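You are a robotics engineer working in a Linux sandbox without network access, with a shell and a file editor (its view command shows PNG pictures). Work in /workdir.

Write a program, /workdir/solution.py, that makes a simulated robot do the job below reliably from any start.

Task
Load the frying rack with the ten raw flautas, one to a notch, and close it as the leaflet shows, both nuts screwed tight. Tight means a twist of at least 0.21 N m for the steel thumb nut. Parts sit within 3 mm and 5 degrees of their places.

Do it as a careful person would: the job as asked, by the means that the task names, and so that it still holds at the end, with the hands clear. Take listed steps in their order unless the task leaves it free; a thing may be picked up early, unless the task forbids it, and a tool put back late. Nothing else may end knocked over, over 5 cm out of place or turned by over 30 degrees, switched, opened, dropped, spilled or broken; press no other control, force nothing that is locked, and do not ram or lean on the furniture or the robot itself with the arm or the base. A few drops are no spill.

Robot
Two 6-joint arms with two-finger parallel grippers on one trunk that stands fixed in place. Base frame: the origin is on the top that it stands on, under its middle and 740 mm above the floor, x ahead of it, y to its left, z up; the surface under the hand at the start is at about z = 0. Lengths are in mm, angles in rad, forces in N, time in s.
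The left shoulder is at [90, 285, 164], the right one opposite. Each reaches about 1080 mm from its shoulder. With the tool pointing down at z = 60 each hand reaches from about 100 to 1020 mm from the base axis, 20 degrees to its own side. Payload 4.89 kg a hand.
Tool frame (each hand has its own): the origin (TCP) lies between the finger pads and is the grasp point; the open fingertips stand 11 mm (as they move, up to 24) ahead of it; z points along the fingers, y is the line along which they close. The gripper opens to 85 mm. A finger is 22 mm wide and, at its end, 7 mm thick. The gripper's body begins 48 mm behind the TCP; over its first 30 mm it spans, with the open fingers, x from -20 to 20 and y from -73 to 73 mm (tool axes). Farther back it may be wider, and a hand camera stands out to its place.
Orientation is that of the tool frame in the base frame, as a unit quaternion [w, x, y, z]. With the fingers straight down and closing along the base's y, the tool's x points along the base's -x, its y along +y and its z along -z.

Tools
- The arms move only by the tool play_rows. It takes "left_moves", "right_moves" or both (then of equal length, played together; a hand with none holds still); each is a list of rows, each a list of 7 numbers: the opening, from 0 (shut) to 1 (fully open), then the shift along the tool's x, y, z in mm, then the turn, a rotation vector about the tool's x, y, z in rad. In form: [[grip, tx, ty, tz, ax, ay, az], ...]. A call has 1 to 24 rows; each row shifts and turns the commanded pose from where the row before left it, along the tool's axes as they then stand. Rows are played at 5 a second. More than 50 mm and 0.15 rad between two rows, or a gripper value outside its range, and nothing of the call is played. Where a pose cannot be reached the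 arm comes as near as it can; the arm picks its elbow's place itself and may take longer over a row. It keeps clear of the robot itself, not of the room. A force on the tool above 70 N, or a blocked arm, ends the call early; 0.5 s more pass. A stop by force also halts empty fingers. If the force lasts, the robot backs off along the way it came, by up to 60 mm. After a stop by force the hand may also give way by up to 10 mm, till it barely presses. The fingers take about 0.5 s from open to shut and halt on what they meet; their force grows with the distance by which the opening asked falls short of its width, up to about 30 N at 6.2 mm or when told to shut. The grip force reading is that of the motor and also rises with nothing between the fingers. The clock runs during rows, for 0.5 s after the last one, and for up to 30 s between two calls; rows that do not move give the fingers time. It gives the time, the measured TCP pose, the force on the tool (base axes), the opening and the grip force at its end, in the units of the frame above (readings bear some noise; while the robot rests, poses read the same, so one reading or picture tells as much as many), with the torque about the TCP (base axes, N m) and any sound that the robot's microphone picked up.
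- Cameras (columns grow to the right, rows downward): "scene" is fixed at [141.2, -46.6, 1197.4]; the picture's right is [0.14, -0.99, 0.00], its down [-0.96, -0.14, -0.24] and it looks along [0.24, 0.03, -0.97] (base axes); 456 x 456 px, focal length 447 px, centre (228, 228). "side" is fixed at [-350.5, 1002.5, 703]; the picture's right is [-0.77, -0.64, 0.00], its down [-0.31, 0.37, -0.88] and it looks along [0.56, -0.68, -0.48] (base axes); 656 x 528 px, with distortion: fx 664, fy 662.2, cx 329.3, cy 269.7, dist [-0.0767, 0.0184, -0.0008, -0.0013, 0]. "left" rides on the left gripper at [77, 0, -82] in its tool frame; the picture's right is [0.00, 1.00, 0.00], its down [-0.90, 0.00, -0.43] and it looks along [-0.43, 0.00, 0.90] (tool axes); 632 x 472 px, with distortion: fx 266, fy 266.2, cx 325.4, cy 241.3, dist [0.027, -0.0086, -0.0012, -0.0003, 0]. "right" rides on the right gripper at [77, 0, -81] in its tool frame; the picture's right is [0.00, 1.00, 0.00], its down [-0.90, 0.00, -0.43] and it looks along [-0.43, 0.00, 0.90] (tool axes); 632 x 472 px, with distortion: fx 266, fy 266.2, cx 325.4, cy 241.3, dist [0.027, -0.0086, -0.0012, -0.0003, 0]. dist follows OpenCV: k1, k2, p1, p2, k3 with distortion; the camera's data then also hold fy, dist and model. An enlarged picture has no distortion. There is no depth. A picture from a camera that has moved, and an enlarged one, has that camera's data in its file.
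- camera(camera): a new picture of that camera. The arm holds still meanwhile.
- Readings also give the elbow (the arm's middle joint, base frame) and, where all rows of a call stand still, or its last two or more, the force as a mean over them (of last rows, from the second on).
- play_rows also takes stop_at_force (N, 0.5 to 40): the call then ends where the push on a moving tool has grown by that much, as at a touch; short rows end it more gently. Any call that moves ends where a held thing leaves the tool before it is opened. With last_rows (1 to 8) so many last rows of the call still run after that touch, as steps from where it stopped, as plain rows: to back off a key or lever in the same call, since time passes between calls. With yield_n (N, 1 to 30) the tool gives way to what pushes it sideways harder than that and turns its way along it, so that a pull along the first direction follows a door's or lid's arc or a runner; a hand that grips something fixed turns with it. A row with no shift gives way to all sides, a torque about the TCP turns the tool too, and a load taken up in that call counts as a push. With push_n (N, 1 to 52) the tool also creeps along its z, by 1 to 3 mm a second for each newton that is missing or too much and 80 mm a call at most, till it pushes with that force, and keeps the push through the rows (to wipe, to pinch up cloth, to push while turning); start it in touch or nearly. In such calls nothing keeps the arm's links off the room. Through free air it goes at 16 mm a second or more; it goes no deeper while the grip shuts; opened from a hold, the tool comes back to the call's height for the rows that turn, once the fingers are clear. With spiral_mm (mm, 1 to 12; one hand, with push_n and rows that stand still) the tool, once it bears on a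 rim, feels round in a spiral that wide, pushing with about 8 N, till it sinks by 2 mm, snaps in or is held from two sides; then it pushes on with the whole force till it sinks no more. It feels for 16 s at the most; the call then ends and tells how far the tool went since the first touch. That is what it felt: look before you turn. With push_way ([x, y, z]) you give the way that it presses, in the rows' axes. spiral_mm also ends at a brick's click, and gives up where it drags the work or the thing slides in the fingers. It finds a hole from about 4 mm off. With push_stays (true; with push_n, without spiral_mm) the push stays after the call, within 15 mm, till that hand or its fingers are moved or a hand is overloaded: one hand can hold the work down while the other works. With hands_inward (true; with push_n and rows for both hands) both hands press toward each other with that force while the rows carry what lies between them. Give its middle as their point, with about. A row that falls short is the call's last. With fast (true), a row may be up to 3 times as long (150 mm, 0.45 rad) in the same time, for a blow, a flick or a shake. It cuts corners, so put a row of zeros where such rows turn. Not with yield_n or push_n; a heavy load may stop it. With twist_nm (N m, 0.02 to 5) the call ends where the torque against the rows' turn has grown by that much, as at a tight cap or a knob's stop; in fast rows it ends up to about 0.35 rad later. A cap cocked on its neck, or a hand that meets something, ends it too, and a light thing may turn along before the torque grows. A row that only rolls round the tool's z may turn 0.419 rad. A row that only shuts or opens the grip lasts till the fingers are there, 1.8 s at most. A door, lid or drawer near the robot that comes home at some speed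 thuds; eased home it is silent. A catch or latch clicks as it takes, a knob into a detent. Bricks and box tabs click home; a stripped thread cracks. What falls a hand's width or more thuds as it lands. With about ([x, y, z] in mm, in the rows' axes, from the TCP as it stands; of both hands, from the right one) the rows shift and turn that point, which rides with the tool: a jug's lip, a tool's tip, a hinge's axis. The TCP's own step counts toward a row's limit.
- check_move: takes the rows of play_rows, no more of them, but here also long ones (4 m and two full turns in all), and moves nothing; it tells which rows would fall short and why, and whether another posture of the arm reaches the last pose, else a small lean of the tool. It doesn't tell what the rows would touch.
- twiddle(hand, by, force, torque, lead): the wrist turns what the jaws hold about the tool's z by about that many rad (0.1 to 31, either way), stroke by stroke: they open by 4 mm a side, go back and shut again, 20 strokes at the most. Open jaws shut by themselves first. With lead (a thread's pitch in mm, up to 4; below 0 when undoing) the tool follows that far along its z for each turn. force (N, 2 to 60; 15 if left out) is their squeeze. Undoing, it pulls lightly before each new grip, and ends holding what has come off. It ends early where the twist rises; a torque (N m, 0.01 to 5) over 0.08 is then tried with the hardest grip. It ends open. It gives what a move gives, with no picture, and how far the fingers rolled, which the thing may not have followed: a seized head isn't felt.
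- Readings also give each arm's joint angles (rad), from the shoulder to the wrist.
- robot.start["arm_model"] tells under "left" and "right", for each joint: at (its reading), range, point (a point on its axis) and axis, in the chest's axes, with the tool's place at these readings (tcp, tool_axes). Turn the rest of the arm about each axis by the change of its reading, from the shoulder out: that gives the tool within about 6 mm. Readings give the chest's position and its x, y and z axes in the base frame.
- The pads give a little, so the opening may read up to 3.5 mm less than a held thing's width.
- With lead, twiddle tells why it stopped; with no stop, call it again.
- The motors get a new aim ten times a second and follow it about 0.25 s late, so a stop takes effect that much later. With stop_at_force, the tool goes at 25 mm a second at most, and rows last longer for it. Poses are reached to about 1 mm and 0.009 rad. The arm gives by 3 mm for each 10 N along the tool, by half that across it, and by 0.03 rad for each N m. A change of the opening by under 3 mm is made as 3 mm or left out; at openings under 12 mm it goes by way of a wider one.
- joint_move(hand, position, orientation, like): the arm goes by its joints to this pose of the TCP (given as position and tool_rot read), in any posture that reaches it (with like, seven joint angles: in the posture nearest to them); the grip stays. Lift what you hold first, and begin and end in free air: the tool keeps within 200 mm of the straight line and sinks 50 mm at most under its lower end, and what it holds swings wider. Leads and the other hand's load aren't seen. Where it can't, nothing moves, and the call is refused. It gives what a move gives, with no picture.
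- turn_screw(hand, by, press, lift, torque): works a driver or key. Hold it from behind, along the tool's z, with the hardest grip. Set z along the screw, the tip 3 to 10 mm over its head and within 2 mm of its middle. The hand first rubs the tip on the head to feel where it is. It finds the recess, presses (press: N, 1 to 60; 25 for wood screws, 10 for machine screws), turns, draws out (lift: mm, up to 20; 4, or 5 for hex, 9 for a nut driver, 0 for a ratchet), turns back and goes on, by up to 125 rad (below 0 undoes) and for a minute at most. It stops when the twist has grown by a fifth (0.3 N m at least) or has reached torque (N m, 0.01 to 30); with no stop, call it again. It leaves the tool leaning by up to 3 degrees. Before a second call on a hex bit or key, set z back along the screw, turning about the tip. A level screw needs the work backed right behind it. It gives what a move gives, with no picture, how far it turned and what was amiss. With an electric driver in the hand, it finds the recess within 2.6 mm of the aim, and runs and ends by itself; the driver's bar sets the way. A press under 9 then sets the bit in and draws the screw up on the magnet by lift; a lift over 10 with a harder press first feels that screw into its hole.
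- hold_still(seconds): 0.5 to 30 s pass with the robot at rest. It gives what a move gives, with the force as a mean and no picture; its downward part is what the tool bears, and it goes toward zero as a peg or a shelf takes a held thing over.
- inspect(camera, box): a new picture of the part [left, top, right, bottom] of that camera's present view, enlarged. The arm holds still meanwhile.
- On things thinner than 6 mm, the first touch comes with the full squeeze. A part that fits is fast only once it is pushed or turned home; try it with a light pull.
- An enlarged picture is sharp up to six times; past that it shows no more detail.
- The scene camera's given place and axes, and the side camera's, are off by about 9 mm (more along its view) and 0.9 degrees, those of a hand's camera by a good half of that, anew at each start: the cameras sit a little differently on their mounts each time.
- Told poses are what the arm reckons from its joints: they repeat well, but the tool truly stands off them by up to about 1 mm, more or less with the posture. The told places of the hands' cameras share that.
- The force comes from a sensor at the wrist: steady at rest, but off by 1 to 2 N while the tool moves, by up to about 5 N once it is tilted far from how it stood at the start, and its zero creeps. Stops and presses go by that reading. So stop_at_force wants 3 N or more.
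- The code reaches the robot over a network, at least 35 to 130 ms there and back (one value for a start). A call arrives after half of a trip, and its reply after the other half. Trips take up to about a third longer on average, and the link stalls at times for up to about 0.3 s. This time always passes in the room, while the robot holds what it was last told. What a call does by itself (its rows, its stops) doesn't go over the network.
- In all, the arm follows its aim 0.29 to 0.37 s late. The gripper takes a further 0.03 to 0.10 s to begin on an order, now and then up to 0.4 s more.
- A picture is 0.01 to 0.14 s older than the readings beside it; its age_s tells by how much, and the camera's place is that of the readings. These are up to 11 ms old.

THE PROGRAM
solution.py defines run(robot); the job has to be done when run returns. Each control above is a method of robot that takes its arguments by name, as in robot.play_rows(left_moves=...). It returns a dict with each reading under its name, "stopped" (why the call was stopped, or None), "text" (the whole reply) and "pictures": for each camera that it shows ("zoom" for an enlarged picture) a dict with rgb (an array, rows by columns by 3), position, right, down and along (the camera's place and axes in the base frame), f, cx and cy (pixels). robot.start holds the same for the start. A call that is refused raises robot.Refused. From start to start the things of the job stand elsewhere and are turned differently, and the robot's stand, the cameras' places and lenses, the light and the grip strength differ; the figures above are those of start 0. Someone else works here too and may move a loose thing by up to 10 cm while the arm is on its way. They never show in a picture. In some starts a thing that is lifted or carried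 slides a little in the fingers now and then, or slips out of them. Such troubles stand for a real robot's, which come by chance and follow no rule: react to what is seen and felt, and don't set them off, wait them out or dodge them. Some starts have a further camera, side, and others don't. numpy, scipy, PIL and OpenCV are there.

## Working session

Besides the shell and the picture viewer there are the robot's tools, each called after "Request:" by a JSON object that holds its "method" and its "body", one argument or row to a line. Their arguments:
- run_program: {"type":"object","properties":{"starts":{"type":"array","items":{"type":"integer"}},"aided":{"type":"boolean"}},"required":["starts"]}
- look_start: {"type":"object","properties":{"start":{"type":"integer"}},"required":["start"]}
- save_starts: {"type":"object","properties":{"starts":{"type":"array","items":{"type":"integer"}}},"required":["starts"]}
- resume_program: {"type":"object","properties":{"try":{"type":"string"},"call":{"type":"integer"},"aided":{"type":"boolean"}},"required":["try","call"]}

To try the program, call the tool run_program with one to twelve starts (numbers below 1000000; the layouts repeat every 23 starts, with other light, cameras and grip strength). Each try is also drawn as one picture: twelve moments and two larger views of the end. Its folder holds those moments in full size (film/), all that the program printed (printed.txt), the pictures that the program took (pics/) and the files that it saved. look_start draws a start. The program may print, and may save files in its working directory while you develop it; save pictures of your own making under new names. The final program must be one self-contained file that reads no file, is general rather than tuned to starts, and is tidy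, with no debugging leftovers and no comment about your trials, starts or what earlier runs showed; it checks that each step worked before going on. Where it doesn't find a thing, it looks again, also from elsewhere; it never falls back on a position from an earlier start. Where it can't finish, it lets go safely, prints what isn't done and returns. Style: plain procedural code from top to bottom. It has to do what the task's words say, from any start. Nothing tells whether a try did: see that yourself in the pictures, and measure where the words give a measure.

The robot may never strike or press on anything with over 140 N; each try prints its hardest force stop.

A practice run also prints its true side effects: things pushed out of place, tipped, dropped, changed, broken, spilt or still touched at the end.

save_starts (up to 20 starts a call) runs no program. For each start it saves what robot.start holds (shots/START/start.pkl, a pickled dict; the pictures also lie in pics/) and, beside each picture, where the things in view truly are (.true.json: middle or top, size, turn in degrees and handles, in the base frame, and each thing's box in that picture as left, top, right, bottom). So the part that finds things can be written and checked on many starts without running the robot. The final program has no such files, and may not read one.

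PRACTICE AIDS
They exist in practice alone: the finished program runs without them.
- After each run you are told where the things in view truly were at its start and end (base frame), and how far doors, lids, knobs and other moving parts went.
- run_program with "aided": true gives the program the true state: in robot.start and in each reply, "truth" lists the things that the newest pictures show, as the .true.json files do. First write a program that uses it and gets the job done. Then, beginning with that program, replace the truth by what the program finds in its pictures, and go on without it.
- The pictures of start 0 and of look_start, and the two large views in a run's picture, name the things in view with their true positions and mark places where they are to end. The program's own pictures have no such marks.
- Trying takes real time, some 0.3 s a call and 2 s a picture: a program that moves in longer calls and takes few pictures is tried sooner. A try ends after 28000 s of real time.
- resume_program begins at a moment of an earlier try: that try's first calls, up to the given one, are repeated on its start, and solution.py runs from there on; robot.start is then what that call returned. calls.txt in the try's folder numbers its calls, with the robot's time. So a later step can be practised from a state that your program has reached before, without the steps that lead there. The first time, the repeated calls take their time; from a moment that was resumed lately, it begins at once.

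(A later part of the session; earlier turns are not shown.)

Request:
{"method": "run_program", "body": {
  "starts": [92,93,94,95,96,97,98,99,100,101,102,103]
}}

```text
start 92: the program ran to its end; ended at 11 s after 11 calls; force stops 0; side effects: none; picture: runs/008_start92/film.png
truly, at the start (base frame, mm): rack base middle [321.0, -19.0, 59.0], turned 122.0 degrees; raw flauta middle [276.0, 389.0, 20.0], turned -89.0 degrees; raw flauta middle [277.0, 342.0, 20.0], turned -89.0 degrees; raw flauta middle [278.0, 295.0, 20.0], turned -89.0 degrees; raw flauta middle [279.0, 248.0, 20.0], turned -89.0 degrees; raw flauta middle [280.0, 201.0, 20.0], turned -89.0 degrees; dark spacer middle [184.0, -269.0, 15.0], turned -94.0 degrees; dark spacer middle [190.0, -226.0, 15.0], turned -153.0 degrees; raw flauta middle [426.0, 392.0, 20.0], turned -89.0 degrees; raw flauta middle [427.0, 345.0, 20.0], turned -89.0 degrees; raw flauta middle [428.0, 298.0, 20.0], turned -89.0 degrees; raw flauta middle [429.0, 251.0, 20.0], turned -89.0 degrees; raw flauta middle [430.0, 204.0, 20.0], turned -89.0 degrees; dark spacer middle [238.0, -311.0, 23.0], turned -90.0 degrees; dark spacer middle [186.0, -356.0, 10.0], turned -92.0 degrees; notched tier middle [315.0, -345.0, 31.0], turned -90.0 degrees
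truly, at the end (base frame, mm): rack base middle [321.0, -19.0, 59.0], turned 122.0 degrees; raw flauta middle [276.0, 389.0, 20.0], turned -89.0 degrees; raw flauta middle [277.0, 342.0, 20.0], turned -89.0 degrees; raw flauta middle [278.0, 295.0, 20.0], turned -89.0 degrees; raw flauta middle [279.0, 248.0, 20.0], turned -89.0 degrees; raw flauta middle [280.0, 201.0, 20.0], turned -89.0 degrees; dark spacer middle [184.0, -269.0, 15.0], turned -94.0 degrees; dark spacer middle [190.0, -226.0, 15.0], turned -153.0 degrees; raw flauta middle [426.0, 392.0, 20.0], turned -89.0 degrees; raw flauta middle [427.0, 345.0, 20.0], turned -89.0 degrees; raw flauta middle [428.0, 298.0, 20.0], turned -89.0 degrees; raw flauta middle [429.0, 251.0, 20.0], turned -89.0 degrees; raw flauta middle [430.0, 204.0, 20.0], turned -89.0 degrees; dark spacer middle [238.0, -311.0, 23.0], turned -90.0 degrees; dark spacer middle [186.0, -356.0, 10.0], turned -92.0 degrees; notched tier middle [315.0, -345.0, 31.0], turned -90.0 degrees
left [430. 480. 330.] [-0.2 -0.1 -0.2] [0. 0. 0.] None [-0.527, -0.34, 0.0, 1.892, 1.552, 1.569, -0.527] [-0.525 -0.525]
right [364. -80. 387.] [0.5 0.4 0.1] [-0.     0.002  0.002] None [0.504, -0.061, 0.0, 1.499, 1.306, 1.499, 0.501] [0.504 0.499]
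right [ 444. -330.  357.] [-0.9 -0.2 -0.3] [-0.     0.002  0.002] None [-0.106, -0.19, 0.0, 1.682, 1.342, 1.587, -0.103] [-0.105 -0.104]
right [ 334. -480.  357.] [-0.4 -0.2  0.7] [ 0.003 -0.004 -0.008] None [-0.628, -0.49, 0.0, 1.885, 1.278, 1.658, -0.632] [-0.628 -0.622]
left [424. 330. 357.] [0.4 0.1 0.4] [0.002 0.    0.   ] None [-0.113, -0.243, 0.0, 1.724, 1.332, 1.585, -0.112] [-0.11  -0.109]

start 93: the program ran to its end; ended at 11 s after 11 calls; force stops 0; side effects: none; picture: runs/008_start93/film.png
truly, at the start (base frame, mm): rack base middle [327.0, -8.0, 59.0], turned -174.0 degrees; raw flauta middle [295.0, 391.0, 20.0], turned -91.0 degrees; raw flauta middle [294.0, 344.0, 20.0], turned -91.0 degrees; raw flauta middle [293.0, 297.0, 20.0], turned -91.0 degrees; raw flauta middle [292.0, 251.0, 20.0], turned -91.0 degrees; raw flauta middle [292.0, 204.0, 20.0], turned -91.0 degrees; dark spacer middle [223.0, -166.0, 10.0], turned -174.0 degrees; dark spacer middle [350.0, -132.0, 15.0], turned -37.0 degrees; raw flauta middle [445.0, 389.0, 20.0], turned -91.0 degrees; raw flauta middle [444.0, 342.0, 20.0], turned -91.0 degrees; raw flauta middle [443.0, 295.0, 20.0], turned -91.0 degrees; raw flauta middle [442.0, 248.0, 20.0], turned -91.0 degrees; raw flauta middle [442.0, 201.0, 20.0], turned -91.0 degrees; dark spacer middle [176.0, -302.0, 15.0], turned 50.0 degrees; dark spacer middle [195.0, -345.0, 10.0], turned 88.0 degrees; notched tier middle [315.0, -345.0, 31.0], turned -90.0 degrees
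truly, at the end (base frame, mm): rack base middle [327.0, -8.0, 59.0], turned -174.0 degrees; raw flauta middle [295.0, 391.0, 20.0], turned -91.0 degrees; raw flauta middle [294.0, 344.0, 20.0], turned -91.0 degrees; raw flauta middle [293.0, 297.0, 20.0], turned -91.0 degrees; raw flauta middle [292.0, 251.0, 20.0], turned -91.0 degrees; raw flauta middle [292.0, 204.0, 20.0], turned -91.0 degrees; dark spacer middle [223.0, -166.0, 10.0], turned -174.0 degrees; dark spacer middle [350.0, -132.0, 15.0], turned -37.0 degrees; raw flauta middle [445.0, 389.0, 20.0], turned -91.0 degrees; raw flauta middle [444.0, 342.0, 20.0], turned -91.0 degrees; raw flauta middle [443.0, 295.0, 20.0], turned -91.0 degrees; raw flauta middle [442.0, 248.0, 20.0], turned -91.0 degrees; raw flauta middle [442.0, 201.0, 20.0], turned -91.0 degrees; dark spacer middle [176.0, -302.0, 15.0], turned 50.0 degrees; dark spacer middle [195.0, -345.0, 10.0], turned 88.0 degrees; notched tier middle [315.0, -345.0, 31.0], turned -90.0 degrees
left [430. 480. 330.] [ 0.  -0.6  0.3] [-0.     0.002 -0.002] None [-0.524, -0.339, 0.0, 1.892, 1.552, 1.571, -0.524] [-0.525 -0.525]
right [364. -80. 387.] [-0.1 -0.2 -0.3] [-0.006 -0.004 -0.   ] None [0.501, -0.065, 0.0, 1.503, 1.311, 1.496, 0.496] [0.504 0.499]
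right [ 444. -330.  357.] [ 0.8 -0.1 -0.5] [0.002 0.    0.002] None [-0.105, -0.194, 0.0, 1.684, 1.342, 1.588, -0.103] [-0.105 -0.104]
right [ 334. -480.  357.] [-1.   0.8 -0.9] [0.002 0.    0.   ] None [-0.623, -0.483, 0.0, 1.876, 1.271, 1.66, -0.618] [-0.627 -0.622]
left [424. 330. 357.] [ 1.2  0.9 -0.4] [ 0.002 -0.004  0.002] None [-0.115, -0.248, 0.0, 1.726, 1.333, 1.587, -0.115] [-0.111 -0.109]

start 94: the program ran to its end; ended at 12 s after 11 calls; force stops 0; side effects: none; picture: runs/008_start94/film.png
truly, at the start (base frame, mm): rack base middle [383.0, 93.0, 59.0], turned -85.0 degrees; raw flauta middle [284.0, 482.0, 20.0], turned -91.0 degrees; raw flauta middle [283.0, 435.0, 20.0], turned -91.0 degrees; raw flauta middle [282.0, 388.0, 20.0], turned -91.0 degrees; raw flauta middle [281.0, 341.0, 20.0], turned -91.0 degrees; raw flauta middle [281.0, 294.0, 20.0], turned -91.0 degrees; dark spacer middle [275.0, -16.0, 15.0], turned 134.0 degrees; dark spacer middle [252.0, 32.0, 15.0], turned -171.0 degrees; raw flauta middle [434.0, 480.0, 20.0], turned -91.0 degrees; raw flauta middle [433.0, 433.0, 20.0], turned -91.0 degrees; raw flauta middle [432.0, 386.0, 20.0], turned -91.0 degrees; raw flauta middle [431.0, 339.0, 20.0], turned -91.0 degrees; raw flauta middle [431.0, 292.0, 20.0], turned -91.0 degrees; dark spacer middle [155.0, -278.0, 15.0], turned -51.0 degrees; dark spacer middle [124.0, -222.0, 15.0], turned -160.0 degrees; notched tier middle [308.0, -235.0, 31.0], turned -90.0 degrees
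truly, at the end (base frame, mm): rack base middle [383.0, 93.0, 59.0], turned -85.0 degrees; raw flauta middle [284.0, 482.0, 20.0], turned -91.0 degrees; raw flauta middle [283.0, 435.0, 20.0], turned -91.0 degrees; raw flauta middle [282.0, 388.0, 20.0], turned -91.0 degrees; raw flauta middle [281.0, 341.0, 20.0], turned -91.0 degrees; raw flauta middle [281.0, 294.0, 20.0], turned -91.0 degrees; dark spacer middle [275.0, -16.0, 15.0], turned 134.0 degrees; dark spacer middle [252.0, 32.0, 15.0], turned -171.0 degrees; raw flauta middle [434.0, 480.0, 20.0], turned -91.0 degrees; raw flauta middle [433.0, 433.0, 20.0], turned -91.0 degrees; raw flauta middle [432.0, 386.0, 20.0], turned -91.0 degrees; raw flauta middle [431.0, 339.0, 20.0], turned -91.0 degrees; raw flauta middle [431.0, 292.0, 20.0], turned -91.0 degrees; dark spacer middle [155.0, -278.0, 15.0], turned -51.0 degrees; dark spacer middle [124.0, -222.0, 15.0], turned -160.0 degrees; notched tier middle [308.0, -235.0, 31.0], turned -90.0 degrees
left [430. 480. 330.] [ 0.  -0.5 -0.2] [-0.002  0.     0.002] None [-0.525, -0.34, 0.0, 1.892, 1.552, 1.573, -0.527] [-0.524 -0.524]
right [364. -80. 387.] [0.4 0.7 0.1] [ 0.002  0.    -0.002] None [0.504, -0.059, 0.0, 1.497, 1.306, 1.499, 0.499] [0.503 0.499]
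right [ 444. -330.  357.] [ 1.  -0.8  0.5] [ 0.002  0.    -0.002] None [-0.106, -0.195, 0.0, 1.688, 1.344, 1.59, -0.106] [-0.105 -0.104]
right [ 334. -480.  357.] [0.  1.4 0.2] [-0.001  0.     0.008] None [-0.625, -0.489, 0.0, 1.881, 1.271, 1.66, -0.613] [-0.628 -0.622]
left [424. 330. 357.] [ 0.4  0.3 -0.7] [0.004 0.    0.002] None [-0.113, -0.243, 0.0, 1.723, 1.33, 1.585, -0.115] [-0.11  -0.109]

start 95: the program ran to its end; ended at 11 s after 11 calls; force stops 0; side effects: none; picture: runs/008_start95/film.png
truly, at the start (base frame, mm): rack base middle [367.0, 80.0, 59.0], turned -96.0 degrees; raw flauta middle [284.0, 464.0, 20.0], turned -90.0 degrees; raw flauta middle [284.0, 417.0, 20.0], turned -90.0 degrees; raw flauta middle [284.0, 370.0, 20.0], turned -90.0 degrees; raw flauta middle [285.0, 323.0, 20.0], turned -90.0 degrees; raw flauta middle [285.0, 276.0, 20.0], turned -90.0 degrees; dark spacer middle [261.0, 20.0, 15.0], turned -60.0 degrees; dark spacer middle [211.0, -34.0, 15.0], turned -60.0 degrees; raw flauta middle [434.0, 464.0, 20.0], turned -90.0 degrees; raw flauta middle [434.0, 417.0, 20.0], turned -90.0 degrees; raw flauta middle [434.0, 370.0, 20.0], turned -90.0 degrees; raw flauta middle [435.0, 323.0, 20.0], turned -90.0 degrees; raw flauta middle [435.0, 276.0, 20.0], turned -90.0 degrees; dark spacer middle [184.0, -321.0, 15.0], turned -5.0 degrees; dark spacer middle [189.0, -246.0, 15.0], turned 132.0 degrees; notched tier middle [319.0, -244.0, 31.0], turned -89.0 degrees
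truly, at the end (base frame, mm): rack base middle [367.0, 80.0, 59.0], turned -96.0 degrees; raw flauta middle [284.0, 464.0, 20.0], turned -90.0 degrees; raw flauta middle [284.0, 417.0, 20.0], turned -90.0 degrees; raw flauta middle [284.0, 370.0, 20.0], turned -90.0 degrees; raw flauta middle [285.0, 323.0, 20.0], turned -90.0 degrees; raw flauta middle [285.0, 276.0, 20.0], turned -90.0 degrees; dark spacer middle [261.0, 20.0, 15.0], turned -60.0 degrees; dark spacer middle [211.0, -34.0, 15.0], turned -60.0 degrees; raw flauta middle [434.0, 464.0, 20.0], turned -90.0 degrees; raw flauta middle [434.0, 417.0, 20.0], turned -90.0 degrees; raw flauta middle [434.0, 370.0, 20.0], turned -90.0 degrees; raw flauta middle [435.0, 323.0, 20.0], turned -90.0 degrees; raw flauta middle [435.0, 276.0, 20.0], turned -90.0 degrees; dark spacer middle [184.0, -321.0, 15.0], turned -5.0 degrees; dark spacer middle [189.0, -246.0, 15.0], turned 132.0 degrees; notched tier middle [319.0, -244.0, 31.0], turned -89.0 degrees
left [430. 480. 330.] [-0.1 -0.1  0.1] [0. 0. 0.] None [-0.525, -0.34, 0.0, 1.892, 1.553, 1.571, -0.525] [-0.525 -0.525]
right [364. -80. 387.] [ 0.   0.2 -0.3] [-0.004  0.    -0.   ] None [0.503, -0.061, 0.0, 1.499, 1.307, 1.496, 0.497] [0.504 0.499]
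right [ 444. -330.  357.] [-0.4  0.1 -0.3] [ 0.002 -0.002  0.002] None [-0.105, -0.192, 0.0, 1.684, 1.344, 1.588, -0.101] [-0.105 -0.104]
right [ 334. -480.  357.] [-0.5 -0.2 -0.5] [ 0.001  0.    -0.008] None [-0.628, -0.485, 0.0, 1.878, 1.271, 1.66, -0.628] [-0.628 -0.622]
left [424. 330. 357.] [ 0.4  0.1 -0.4] [-0.004 -0.002 -0.002] None [-0.11, -0.243, 0.0, 1.723, 1.332, 1.59, -0.108] [-0.11  -0.109]

start 96: the program ran to its end; ended at 10 s after 11 calls; force stops 0; side effects: none; picture: runs/008_start96/film.png
truly, at the start (base frame, mm): rack base middle [317.0, 107.0, 59.0], turned 34.0 degrees; raw flauta middle [283.0, 493.0, 20.0], turned -91.0 degrees; raw flauta middle [283.0, 446.0, 20.0], turned -91.0 degrees; raw flauta middle [282.0, 399.0, 20.0], turned -91.0 degrees; raw flauta middle [282.0, 352.0, 20.0], turned -91.0 degrees; raw flauta middle [282.0, 305.0, 20.0], turned -91.0 degrees; dark spacer middle [182.0, -69.0, 15.0], turned -122.0 degrees; dark spacer middle [360.0, -65.0, 15.0], turned 134.0 degrees; raw flauta middle [433.0, 491.0, 20.0], turned -91.0 degrees; raw flauta middle [433.0, 444.0, 20.0], turned -91.0 degrees; raw flauta middle [432.0, 397.0, 20.0], turned -91.0 degrees; raw flauta middle [432.0, 350.0, 20.0], turned -91.0 degrees; raw flauta middle [432.0, 303.0, 20.0], turned -91.0 degrees; dark spacer middle [184.0, -339.0, 10.0], turned 96.0 degrees; dark spacer middle [228.0, -273.0, 23.0], turned -163.0 degrees; notched tier middle [315.0, -245.0, 31.0], turned -90.0 degrees
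truly, at the end (base frame, mm): rack base middle [317.0, 107.0, 59.0], turned 34.0 degrees; raw flauta middle [283.0, 493.0, 20.0], turned -91.0 degrees; raw flauta middle [283.0, 446.0, 20.0], turned -91.0 degrees; raw flauta middle [282.0, 399.0, 20.0], turned -91.0 degrees; raw flauta middle [282.0, 352.0, 20.0], turned -91.0 degrees; raw flauta middle [282.0, 305.0, 20.0], turned -91.0 degrees; dark spacer middle [182.0, -69.0, 15.0], turned -122.0 degrees; dark spacer middle [360.0, -65.0, 15.0], turned 134.0 degrees; raw flauta middle [433.0, 491.0, 20.0], turned -91.0 degrees; raw flauta middle [433.0, 444.0, 20.0], turned -91.0 degrees; raw flauta middle [432.0, 397.0, 20.0], turned -91.0 degrees; raw flauta middle [432.0, 350.0, 20.0], turned -91.0 degrees; raw flauta middle [432.0, 303.0, 20.0], turned -91.0 degrees; dark spacer middle [184.0, -339.0, 10.0], turned 96.0 degrees; dark spacer middle [228.0, -273.0, 23.0], turned -163.0 degrees; notched tier middle [315.0, -245.0, 31.0], turned -90.0 degrees
left [430. 480. 330.] [ 0.2  0.1 -0.1] [-0.002 -0.002  0.002] None [-0.527, -0.342, 0.0, 1.894, 1.553, 1.571, -0.529] [-0.525 -0.525]
right [364. -80. 387.] [ 0.1 -0.1  0.5] [0.    0.002 0.   ] None [0.503, -0.061, 0.0, 1.501, 1.307, 1.497, 0.497] [0.504 0.499]
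right [ 444. -330.  357.] [-0.1 -0.4 -0.4] [0. 0. 0.] None [-0.108, -0.192, 0.0, 1.684, 1.342, 1.587, -0.106] [-0.105 -0.104]
right [ 334. -480.  357.] [-0.6  0.8  0.4] [-0.002  0.    -0.   ] None [-0.627, -0.487, 0.0, 1.881, 1.272, 1.658, -0.621] [-0.627 -0.622]
left [424. 330. 357.] [ 0.2 -0.1 -0.6] [ 0.     0.002 -0.006] None [-0.112, -0.241, 0.0, 1.721, 1.33, 1.587, -0.105] [-0.111 -0.109]

start 97: the program ran to its end; ended at 11 s after 11 calls; force stops 0; side effects: none; picture: runs/008_start97/film.png
truly, at the start (base frame, mm): rack base middle [383.0, 65.0, 59.0], turned -87.0 degrees; raw flauta middle [285.0, 482.0, 20.0], turned -89.0 degrees; raw flauta middle [286.0, 435.0, 20.0], turned -89.0 degrees; raw flauta middle [287.0, 388.0, 20.0], turned -89.0 degrees; raw flauta middle [288.0, 341.0, 20.0], turned -89.0 degrees; raw flauta middle [289.0, 294.0, 20.0], turned -89.0 degrees; dark spacer middle [197.0, 20.0, 15.0], turned -170.0 degrees; dark spacer middle [224.0, -38.0, 15.0], turned 131.0 degrees; raw flauta middle [435.0, 485.0, 20.0], turned -89.0 degrees; raw flauta middle [436.0, 438.0, 20.0], turned -89.0 degrees; raw flauta middle [437.0, 391.0, 20.0], turned -89.0 degrees; raw flauta middle [438.0, 344.0, 20.0], turned -89.0 degrees; raw flauta middle [439.0, 297.0, 20.0], turned -89.0 degrees; dark spacer middle [180.0, -209.0, 15.0], turned -46.0 degrees; dark spacer middle [239.0, -223.0, 23.0], turned -55.0 degrees; notched tier middle [315.0, -245.0, 31.0], turned -90.0 degrees
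truly, at the end (base frame, mm): rack base middle [383.0, 65.0, 59.0], turned -87.0 degrees; raw flauta middle [285.0, 482.0, 20.0], turned -89.0 degrees; raw flauta middle [286.0, 435.0, 20.0], turned -89.0 degrees; raw flauta middle [287.0, 388.0, 20.0], turned -89.0 degrees; raw flauta middle [288.0, 341.0, 20.0], turned -89.0 degrees; raw flauta middle [289.0, 294.0, 20.0], turned -89.0 degrees; dark spacer middle [197.0, 20.0, 15.0], turned -170.0 degrees; dark spacer middle [224.0, -38.0, 15.0], turned 131.0 degrees; raw flauta middle [435.0, 485.0, 20.0], turned -89.0 degrees; raw flauta middle [436.0, 438.0, 20.0], turned -89.0 degrees; raw flauta middle [437.0, 391.0, 20.0], turned -89.0 degrees; raw flauta middle [438.0, 344.0, 20.0], turned -89.0 degrees; raw flauta middle [439.0, 297.0, 20.0], turned -89.0 degrees; dark spacer middle [180.0, -209.0, 15.0], turned -46.0 degrees; dark spacer middle [239.0, -223.0, 23.0], turned -55.0 degrees; notched tier middle [315.0, -245.0, 31.0], turned -90.0 degrees
left [430. 480. 330.] [0.1 0.1 0.1] [0. 0. 0.] None [-0.527, -0.34, 0.0, 1.892, 1.552, 1.571, -0.527] [-0.525 -0.525]
right [364. -80. 387.] [0.5 0.6 0.5] [-0.002 -0.006 -0.   ] None [0.506, -0.063, 0.0, 1.503, 1.312, 1.499, 0.501] [0.504 0.499]
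right [ 444. -330.  357.] [-0.1 -0.8 -1. ] [0.002 0.006 0.002] None [-0.106, -0.188, 0.0, 1.679, 1.335, 1.59, -0.103] [-0.105 -0.104]
right [ 334. -480.  357.] [-0.5  0.3  0.3] [-0.    -0.006  0.002] None [-0.63, -0.49, 0.0, 1.883, 1.276, 1.655, -0.623] [-0.628 -0.623]
left [424. 330. 357.] [ 0.1  0.1 -0.1] [-0.004  0.002 -0.   ] None [-0.11, -0.241, 0.0, 1.723, 1.332, 1.592, -0.108] [-0.11  -0.109]

start 98: the program ran to its end; ended at 11 s after 11 calls; force stops 0; side effects: none; picture: runs/008_start98/film.png
truly, at the start (base frame, mm): rack base middle [314.0, 107.0, 59.0], turned -29.0 degrees; raw flauta middle [288.0, 473.0, 20.0], turned -91.0 degrees; raw flauta middle [287.0, 426.0, 20.0], turned -91.0 degrees; raw flauta middle [286.0, 379.0, 20.0], turned -91.0 degrees; raw flauta middle [285.0, 332.0, 20.0], turned -91.0 degrees; raw flauta middle [285.0, 285.0, 20.0], turned -91.0 degrees; dark spacer middle [386.0, -77.0, 15.0], turned -60.0 degrees; dark spacer middle [190.0, -61.0, 15.0], turned -69.0 degrees; raw flauta middle [438.0, 470.0, 20.0], turned -91.0 degrees; raw flauta middle [437.0, 423.0, 20.0], turned -91.0 degrees; raw flauta middle [436.0, 376.0, 20.0], turned -91.0 degrees; raw flauta middle [435.0, 329.0, 20.0], turned -91.0 degrees; raw flauta middle [435.0, 282.0, 20.0], turned -91.0 degrees; dark spacer middle [190.0, -219.0, 15.0], turned -61.0 degrees; dark spacer middle [94.0, -311.0, 15.0], turned -136.0 degrees; notched tier middle [315.0, -245.0, 31.0], turned -90.0 degrees
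truly, at the end (base frame, mm): rack base middle [314.0, 107.0, 59.0], turned -29.0 degrees; raw flauta middle [288.0, 473.0, 20.0], turned -91.0 degrees; raw flauta middle [287.0, 426.0, 20.0], turned -91.0 degrees; raw flauta middle [286.0, 379.0, 20.0], turned -91.0 degrees; raw flauta middle [285.0, 332.0, 20.0], turned -91.0 degrees; raw flauta middle [285.0, 285.0, 20.0], turned -91.0 degrees; dark spacer middle [386.0, -77.0, 15.0], turned -60.0 degrees; dark spacer middle [190.0, -61.0, 15.0], turned -69.0 degrees; raw flauta middle [438.0, 470.0, 20.0], turned -91.0 degrees; raw flauta middle [437.0, 423.0, 20.0], turned -91.0 degrees; raw flauta middle [436.0, 376.0, 20.0], turned -91.0 degrees; raw flauta middle [435.0, 329.0, 20.0], turned -91.0 degrees; raw flauta middle [435.0, 282.0, 20.0], turned -91.0 degrees; dark spacer middle [190.0, -219.0, 15.0], turned -61.0 degrees; dark spacer middle [94.0, -311.0, 15.0], turned -136.0 degrees; notched tier middle [315.0, -245.0, 31.0], turned -90.0 degrees
left [430. 480. 330.] [ 0.5 -0.2 -0.1] [-0.002 -0.     0.   ] None [-0.525, -0.342, 0.0, 1.894, 1.552, 1.573, -0.525] [-0.525 -0.525]
right [364. -80. 387.] [0.1 0.5 0. ] [ 0.    -0.004  0.   ] None [0.504, -0.061, 0.0, 1.501, 1.311, 1.501, 0.501] [0.504 0.499]
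right [ 444. -330.  357.] [-0.4 -0.3  0.6] [0.002 0.004 0.   ] None [-0.106, -0.19, 0.0, 1.686, 1.342, 1.588, -0.105] [-0.105 -0.104]
right [ 334. -480.  357.] [0.  0.4 0.2] [-0.002 -0.002  0.002] None [-0.632, -0.489, 0.0, 1.881, 1.272, 1.656, -0.625] [-0.628 -0.622]
left [424. 330. 357.] [-0.2  0.  -0.2] [0.004 0.002 0.   ] None [-0.113, -0.241, 0.0, 1.723, 1.33, 1.585, -0.113] [-0.11  -0.109]

start 99: the program ran to its end; ended at 11 s after 11 calls; force stops 0; side effects: none; picture: runs/008_start99/film.png
truly, at the start (base frame, mm): rack base middle [339.0, 52.0, 59.0], turned 176.0 degrees; raw flauta middle [276.0, 478.0, 20.0], turned -86.0 degrees; raw flauta middle [279.0, 431.0, 20.0], turned -86.0 degrees; raw flauta middle [282.0, 384.0, 20.0], turned -86.0 degrees; raw flauta middle [285.0, 337.0, 20.0], turned -86.0 degrees; raw flauta middle [288.0, 290.0, 20.0], turned -86.0 degrees; dark spacer middle [177.0, -74.0, 15.0], turned -111.0 degrees; dark spacer middle [184.0, -123.0, 10.0], turned -78.0 degrees; raw flauta middle [425.0, 488.0, 20.0], turned -86.0 degrees; raw flauta middle [428.0, 441.0, 20.0], turned -86.0 degrees; raw flauta middle [431.0, 394.0, 20.0], turned -86.0 degrees; raw flauta middle [434.0, 347.0, 20.0], turned -86.0 degrees; raw flauta middle [438.0, 300.0, 20.0], turned -86.0 degrees; dark spacer middle [195.0, -279.0, 15.0], turned 154.0 degrees; dark spacer middle [137.0, -211.0, 15.0], turned -21.0 degrees; notched tier middle [315.0, -245.0, 31.0], turned -90.0 degrees
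truly, at the end (base frame, mm): rack base middle [339.0, 52.0, 59.0], turned 176.0 degrees; raw flauta middle [276.0, 478.0, 20.0], turned -86.0 degrees; raw flauta middle [279.0, 431.0, 20.0], turned -86.0 degrees; raw flauta middle [282.0, 384.0, 20.0], turned -86.0 degrees; raw flauta middle [285.0, 337.0, 20.0], turned -86.0 degrees; raw flauta middle [288.0, 290.0, 20.0], turned -86.0 degrees; dark spacer middle [177.0, -74.0, 15.0], turned -111.0 degrees; dark spacer middle [184.0, -123.0, 10.0], turned -78.0 degrees; raw flauta middle [425.0, 488.0, 20.0], turned -86.0 degrees; raw flauta middle [428.0, 441.0, 20.0], turned -86.0 degrees; raw flauta middle [431.0, 394.0, 20.0], turned -86.0 degrees; raw flauta middle [434.0, 347.0, 20.0], turned -86.0 degrees; raw flauta middle [438.0, 300.0, 20.0], turned -86.0 degrees; dark spacer middle [195.0, -279.0, 15.0], turned 154.0 degrees; dark spacer middle [137.0, -211.0, 15.0], turned -21.0 degrees; notched tier middle [315.0, -245.0, 31.0], turned -90.0 degrees
left [430. 480. 330.] [0.  0.6 0.5] [0. 0. 0.] None [-0.527, -0.34, 0.0, 1.892, 1.552, 1.571, -0.529] [-0.525 -0.525]
right [364. -80. 387.] [-0.1  0.1  0.1] [-0.004 -0.002 -0.   ] None [0.503, -0.061, 0.0, 1.501, 1.311, 1.497, 0.497] [0.504 0.499]
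right [ 444. -330.  357.] [ 0.6  0.  -0.5] [0.002 0.002 0.002] None [-0.105, -0.192, 0.0, 1.684, 1.34, 1.588, -0.103] [-0.105 -0.104]
right [ 334. -480.  357.] [-0.9  0.2 -0.1] [0.002 0.002 0.002] None [-0.625, -0.485, 0.0, 1.88, 1.272, 1.662, -0.618] [-0.627 -0.622]
left [424. 330. 357.] [ 0.6  0.2 -0.3] [-0.    -0.002  0.002] None [-0.112, -0.244, 0.0, 1.724, 1.333, 1.588, -0.112] [-0.111 -0.109]

start 100: the program ran to its end; ended at 11 s after 11 calls; force stops 0; side effects: none; picture: runs/008_start100/film.png
truly, at the start (base frame, mm): rack base middle [323.0, 44.0, 59.0], turned -31.0 degrees; raw flauta middle [294.0, 437.0, 20.0], turned -94.0 degrees; raw flauta middle [290.0, 390.0, 20.0], turned -94.0 degrees; raw flauta middle [287.0, 343.0, 20.0], turned -94.0 degrees; raw flauta middle [283.0, 296.0, 20.0], turned -94.0 degrees; raw flauta middle [280.0, 249.0, 20.0], turned -94.0 degrees; dark spacer middle [294.0, -132.0, 15.0], turned -105.0 degrees; dark spacer middle [244.0, -113.0, 10.0], turned -7.0 degrees; raw flauta middle [443.0, 426.0, 20.0], turned -94.0 degrees; raw flauta middle [440.0, 379.0, 20.0], turned -94.0 degrees; raw flauta middle [437.0, 332.0, 20.0], turned -94.0 degrees; raw flauta middle [433.0, 285.0, 20.0], turned -94.0 degrees; raw flauta middle [430.0, 238.0, 20.0], turned -94.0 degrees; dark spacer middle [157.0, -271.0, 15.0], turned 20.0 degrees; dark spacer middle [166.0, -369.0, 15.0], turned 178.0 degrees; notched tier middle [315.0, -295.0, 31.0], turned -90.0 degrees
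truly, at the end (base frame, mm): rack base middle [323.0, 44.0, 59.0], turned -31.0 degrees; raw flauta middle [294.0, 437.0, 20.0], turned -94.0 degrees; raw flauta middle [290.0, 390.0, 20.0], turned -94.0 degrees; raw flauta middle [287.0, 343.0, 20.0], turned -94.0 degrees; raw flauta middle [283.0, 296.0, 20.0], turned -94.0 degrees; raw flauta middle [280.0, 249.0, 20.0], turned -94.0 degrees; dark spacer middle [294.0, -132.0, 15.0], turned -105.0 degrees; dark spacer middle [244.0, -113.0, 10.0], turned -7.0 degrees; raw flauta middle [443.0, 426.0, 20.0], turned -94.0 degrees; raw flauta middle [440.0, 379.0, 20.0], turned -94.0 degrees; raw flauta middle [437.0, 332.0, 20.0], turned -94.0 degrees; raw flauta middle [433.0, 285.0, 20.0], turned -94.0 degrees; raw flauta middle [430.0, 238.0, 20.0], turned -94.0 degrees; dark spacer middle [157.0, -271.0, 15.0], turned 20.0 degrees; dark spacer middle [166.0, -369.0, 15.0], turned 178.0 degrees; notched tier middle [315.0, -295.0, 31.0], turned -90.0 degrees
left [430. 480. 330.] [ 0.7 -0.2 -0.3] [ 0.    -0.004  0.002] None [-0.527, -0.344, 0.0, 1.894, 1.553, 1.569, -0.529] [-0.525 -0.525]
right [364. -80. 387.] [-0.1 -0.1  0.2] [-0.002 -0.006 -0.   ] None [0.503, -0.065, 0.0, 1.503, 1.312, 1.499, 0.499] [0.504 0.499]
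right [ 444. -330.  357.] [ 0.3 -0.5 -0.3] [0.002 0.006 0.002] None [-0.106, -0.188, 0.0, 1.681, 1.335, 1.588, -0.103] [-0.105 -0.104]
right [ 334. -480.  357.] [-0.3  0.5  0.2] [-0.    -0.002  0.002] None [-0.627, -0.489, 0.0, 1.881, 1.272, 1.658, -0.621] [-0.628 -0.622]
left [424. 330. 357.] [-0.4  0.2 -0. ] [-0.004  0.004 -0.   ] None [-0.108, -0.237, 0.0, 1.721, 1.33, 1.592, -0.108] [-0.11  -0.109]

start 101: the program ran to its end; ended at 13 s after 11 calls; force stops 0; side effects: none; picture: runs/008_start101/film.png
truly, at the start (base frame, mm): rack base middle [405.0, -118.0, 59.0], turned 81.0 degrees; raw flauta middle [287.0, 274.0, 20.0], turned -90.0 degrees; raw flauta middle [287.0, 227.0, 20.0], turned -90.0 degrees; raw flauta middle [287.0, 180.0, 20.0], turned -90.0 degrees; raw flauta middle [287.0, 133.0, 20.0], turned -90.0 degrees; raw flauta middle [287.0, 86.0, 20.0], turned -90.0 degrees; dark spacer middle [231.0, -280.0, 15.0], turned -177.0 degrees; dark spacer middle [187.0, -223.0, 15.0], turned 10.0 degrees; raw flauta middle [437.0, 274.0, 20.0], turned -90.0 degrees; raw flauta middle [437.0, 227.0, 20.0], turned -90.0 degrees; raw flauta middle [437.0, 180.0, 20.0], turned -90.0 degrees; raw flauta middle [437.0, 133.0, 20.0], turned -90.0 degrees; raw flauta middle [437.0, 86.0, 20.0], turned -90.0 degrees; dark spacer middle [227.0, -509.0, 23.0], turned -95.0 degrees; dark spacer middle [142.0, -536.0, 15.0], turned 158.0 degrees; notched tier middle [315.0, -445.0, 31.0], turned -90.0 degrees
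truly, at the end (base frame, mm): rack base middle [405.0, -118.0, 59.0], turned 81.0 degrees; raw flauta middle [287.0, 274.0, 20.0], turned -90.0 degrees; raw flauta middle [287.0, 227.0, 20.0], turned -90.0 degrees; raw flauta middle [287.0, 180.0, 20.0], turned -90.0 degrees; raw flauta middle [287.0, 133.0, 20.0], turned -90.0 degrees; raw flauta middle [287.0, 86.0, 20.0], turned -90.0 degrees; dark spacer middle [231.0, -280.0, 15.0], turned -177.0 degrees; dark spacer middle [187.0, -223.0, 15.0], turned 10.0 degrees; raw flauta middle [437.0, 274.0, 20.0], turned -90.0 degrees; raw flauta middle [437.0, 227.0, 20.0], turned -90.0 degrees; raw flauta middle [437.0, 180.0, 20.0], turned -90.0 degrees; raw flauta middle [437.0, 133.0, 20.0], turned -90.0 degrees; raw flauta middle [437.0, 86.0, 20.0], turned -90.0 degrees; dark spacer middle [227.0, -509.0, 23.0], turned -95.0 degrees; dark spacer middle [142.0, -536.0, 15.0], turned 158.0 degrees; notched tier middle [315.0, -445.0, 31.0], turned -90.0 degrees
left [430. 480. 330.] [ 0.1 -0.7  0.2] [0. 0. 0.] None [-0.525, -0.342, 0.0, 1.894, 1.553, 1.569, -0.525] [-0.525 -0.525]
right [364. -80. 387.] [ 0.1 -0.3 -0.1] [ 0.    -0.002  0.   ] None [0.504, -0.061, 0.0, 1.499, 1.309, 1.501, 0.499] [0.504 0.499]
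right [ 444. -330.  357.] [ 0.4  0.  -0.2] [ 0.    -0.002  0.   ] None [-0.106, -0.195, 0.0, 1.688, 1.346, 1.587, -0.105] [-0.105 -0.104]
right [ 334. -480.  357.] [0.  1.  0.4] [-0.002  0.004 -0.   ] None [-0.627, -0.487, 0.0, 1.88, 1.269, 1.66, -0.621] [-0.629 -0.623]
left [424. 330. 357.] [ 0.4  0.7 -0. ] [ 0.002 -0.002  0.   ] None [-0.115, -0.244, 0.0, 1.724, 1.333, 1.587, -0.113] [-0.11  -0.109]

start 102: the program ran to its end; ended at 10 s after 11 calls; force stops 0; side effects: none; picture: runs/008_start102/film.png
truly, at the start (base frame, mm): rack base middle [348.0, 94.0, 59.0], turned -43.0 degrees; raw flauta middle [281.0, 470.0, 20.0], turned -90.0 degrees; raw flauta middle [281.0, 423.0, 20.0], turned -90.0 degrees; raw flauta middle [281.0, 376.0, 20.0], turned -90.0 degrees; raw flauta middle [281.0, 329.0, 20.0], turned -90.0 degrees; raw flauta middle [281.0, 282.0, 20.0], turned -90.0 degrees; dark spacer middle [188.0, -118.0, 15.0], turned 157.0 degrees; dark spacer middle [194.0, -173.0, 15.0], turned -69.0 degrees; raw flauta middle [431.0, 471.0, 20.0], turned -90.0 degrees; raw flauta middle [431.0, 424.0, 20.0], turned -90.0 degrees; raw flauta middle [431.0, 377.0, 20.0], turned -90.0 degrees; raw flauta middle [431.0, 330.0, 20.0], turned -90.0 degrees; raw flauta middle [431.0, 283.0, 20.0], turned -90.0 degrees; dark spacer middle [148.0, -226.0, 15.0], turned 101.0 degrees; dark spacer middle [129.0, -310.0, 15.0], turned -129.0 degrees; notched tier middle [320.0, -239.0, 31.0], turned -91.0 degrees
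truly, at the end (base frame, mm): rack base middle [348.0, 94.0, 59.0], turned -43.0 degrees; raw flauta middle [281.0, 470.0, 20.0], turned -90.0 degrees; raw flauta middle [281.0, 423.0, 20.0], turned -90.0 degrees; raw flauta middle [281.0, 376.0, 20.0], turned -90.0 degrees; raw flauta middle [281.0, 329.0, 20.0], turned -90.0 degrees; raw flauta middle [281.0, 282.0, 20.0], turned -90.0 degrees; dark spacer middle [188.0, -118.0, 15.0], turned 157.0 degrees; dark spacer middle [194.0, -173.0, 15.0], turned -69.0 degrees; raw flauta middle [431.0, 471.0, 20.0], turned -90.0 degrees; raw flauta middle [431.0, 424.0, 20.0], turned -90.0 degrees; raw flauta middle [431.0, 377.0, 20.0], turned -90.0 degrees; raw flauta middle [431.0, 330.0, 20.0], turned -90.0 degrees; raw flauta middle [431.0, 283.0, 20.0], turned -90.0 degrees; dark spacer middle [148.0, -226.0, 15.0], turned 101.0 degrees; dark spacer middle [129.0, -310.0, 15.0], turned -129.0 degrees; notched tier middle [320.0, -239.0, 31.0], turned -91.0 degrees
left [430. 480. 330.] [0.2 0.  0.1] [0. 0. 0.] None [-0.525, -0.34, 0.0, 1.894, 1.553, 1.571, -0.525] [-0.525 -0.525]
right [364. -80. 387.] [0.3 0.1 0.5] [-0.    -0.004  0.002] None [0.504, -0.063, 0.0, 1.503, 1.311, 1.501, 0.501] [0.504 0.499]
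right [ 444. -330.  357.] [-0.6 -0.2 -0.4] [-0.     0.002  0.002] None [-0.106, -0.19, 0.0, 1.682, 1.34, 1.587, -0.103] [-0.105 -0.104]
right [ 334. -480.  357.] [-0.4 -0.1 -0.3] [ 0.     0.004 -0.006] None [-0.627, -0.483, 0.0, 1.878, 1.269, 1.662, -0.627] [-0.628 -0.622]
left [424. 330. 357.] [ 0.4  0.3 -0.1] [ 0.004 -0.004  0.   ] None [-0.115, -0.244, 0.0, 1.726, 1.333, 1.585, -0.113] [-0.11  -0.109]

start 103: the program ran to its end; ended at 11 s after 11 calls; force stops 0; side effects: none; picture: runs/008_start103/film.png
truly, at the start (base frame, mm): rack base middle [318.0, -19.0, 59.0], turned 62.0 degrees; raw flauta middle [287.0, 374.0, 20.0], turned -90.0 degrees; raw flauta middle [287.0, 327.0, 20.0], turned -90.0 degrees; raw flauta middle [287.0, 280.0, 20.0], turned -90.0 degrees; raw flauta middle [287.0, 233.0, 20.0], turned -90.0 degrees; raw flauta middle [287.0, 186.0, 20.0], turned -90.0 degrees; dark spacer middle [183.0, -228.0, 15.0], turned 102.0 degrees; dark spacer middle [245.0, -204.0, 23.0], turned -118.0 degrees; raw flauta middle [437.0, 374.0, 20.0], turned -90.0 degrees; raw flauta middle [437.0, 327.0, 20.0], turned -90.0 degrees; raw flauta middle [437.0, 280.0, 20.0], turned -90.0 degrees; raw flauta middle [437.0, 233.0, 20.0], turned -90.0 degrees; raw flauta middle [437.0, 186.0, 20.0], turned -90.0 degrees; dark spacer middle [249.0, -313.0, 23.0], turned -173.0 degrees; dark spacer middle [174.0, -308.0, 15.0], turned 126.0 degrees; notched tier middle [319.0, -342.0, 31.0], turned -90.0 degrees
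truly, at the end (base frame, mm): rack base middle [318.0, -19.0, 59.0], turned 62.0 degrees; raw flauta middle [287.0, 374.0, 20.0], turned -90.0 degrees; raw flauta middle [287.0, 327.0, 20.0], turned -90.0 degrees; raw flauta middle [287.0, 280.0, 20.0], turned -90.0 degrees; raw flauta middle [287.0, 233.0, 20.0], turned -90.0 degrees; raw flauta middle [287.0, 186.0, 20.0], turned -90.0 degrees; dark spacer middle [183.0, -228.0, 15.0], turned 102.0 degrees; dark spacer middle [245.0, -204.0, 23.0], turned -118.0 degrees; raw flauta middle [437.0, 374.0, 20.0], turned -90.0 degrees; raw flauta middle [437.0, 327.0, 20.0], turned -90.0 degrees; raw flauta middle [437.0, 280.0, 20.0], turned -90.0 degrees; raw flauta middle [437.0, 233.0, 20.0], turned -90.0 degrees; raw flauta middle [437.0, 186.0, 20.0], turned -90.0 degrees; dark spacer middle [249.0, -313.0, 23.0], turned -173.0 degrees; dark spacer middle [174.0, -308.0, 15.0], turned 126.0 degrees; notched tier middle [319.0, -342.0, 31.0], turned -90.0 degrees
left [430. 480. 330.] [-0.3 -0.1  0. ] [ 0.002 -0.    -0.   ] None [-0.527, -0.34, 0.0, 1.892, 1.552, 1.569, -0.527] [-0.525 -0.525]
right [364. -80. 387.] [-0.1  0.  -0.3] [-0.    -0.004  0.002] None [0.503, -0.063, 0.0, 1.501, 1.311, 1.499, 0.499] [0.504 0.499]
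right [ 444. -330.  357.] [-0.1 -0.2  1. ] [-0.     0.004  0.002] None [-0.106, -0.19, 0.0, 1.684, 1.34, 1.588, -0.103] [-0.105 -0.104]
right [ 334. -480.  357.] [-0.6  0.  -0.4] [ 0.002  0.    -0.006] None [-0.625, -0.485, 0.0, 1.878, 1.272, 1.662, -0.625] [-0.628 -0.622]
left [424. 330. 357.] [0.9 0.5 0.4] [-0.004  0.002  0.002] None [-0.112, -0.243, 0.0, 1.724, 1.332, 1.59, -0.112] [-0.11  -0.109]
```

```bash
cd /workdir; ls runs
```

```text
003_start0
004_start0
005_start0
006_start0
007_start0
008_start100
008_start101
008_start102
008_start103
008_start92
008_start93
008_start94
008_start95
008_start96
008_start97
008_start98
008_start99
```

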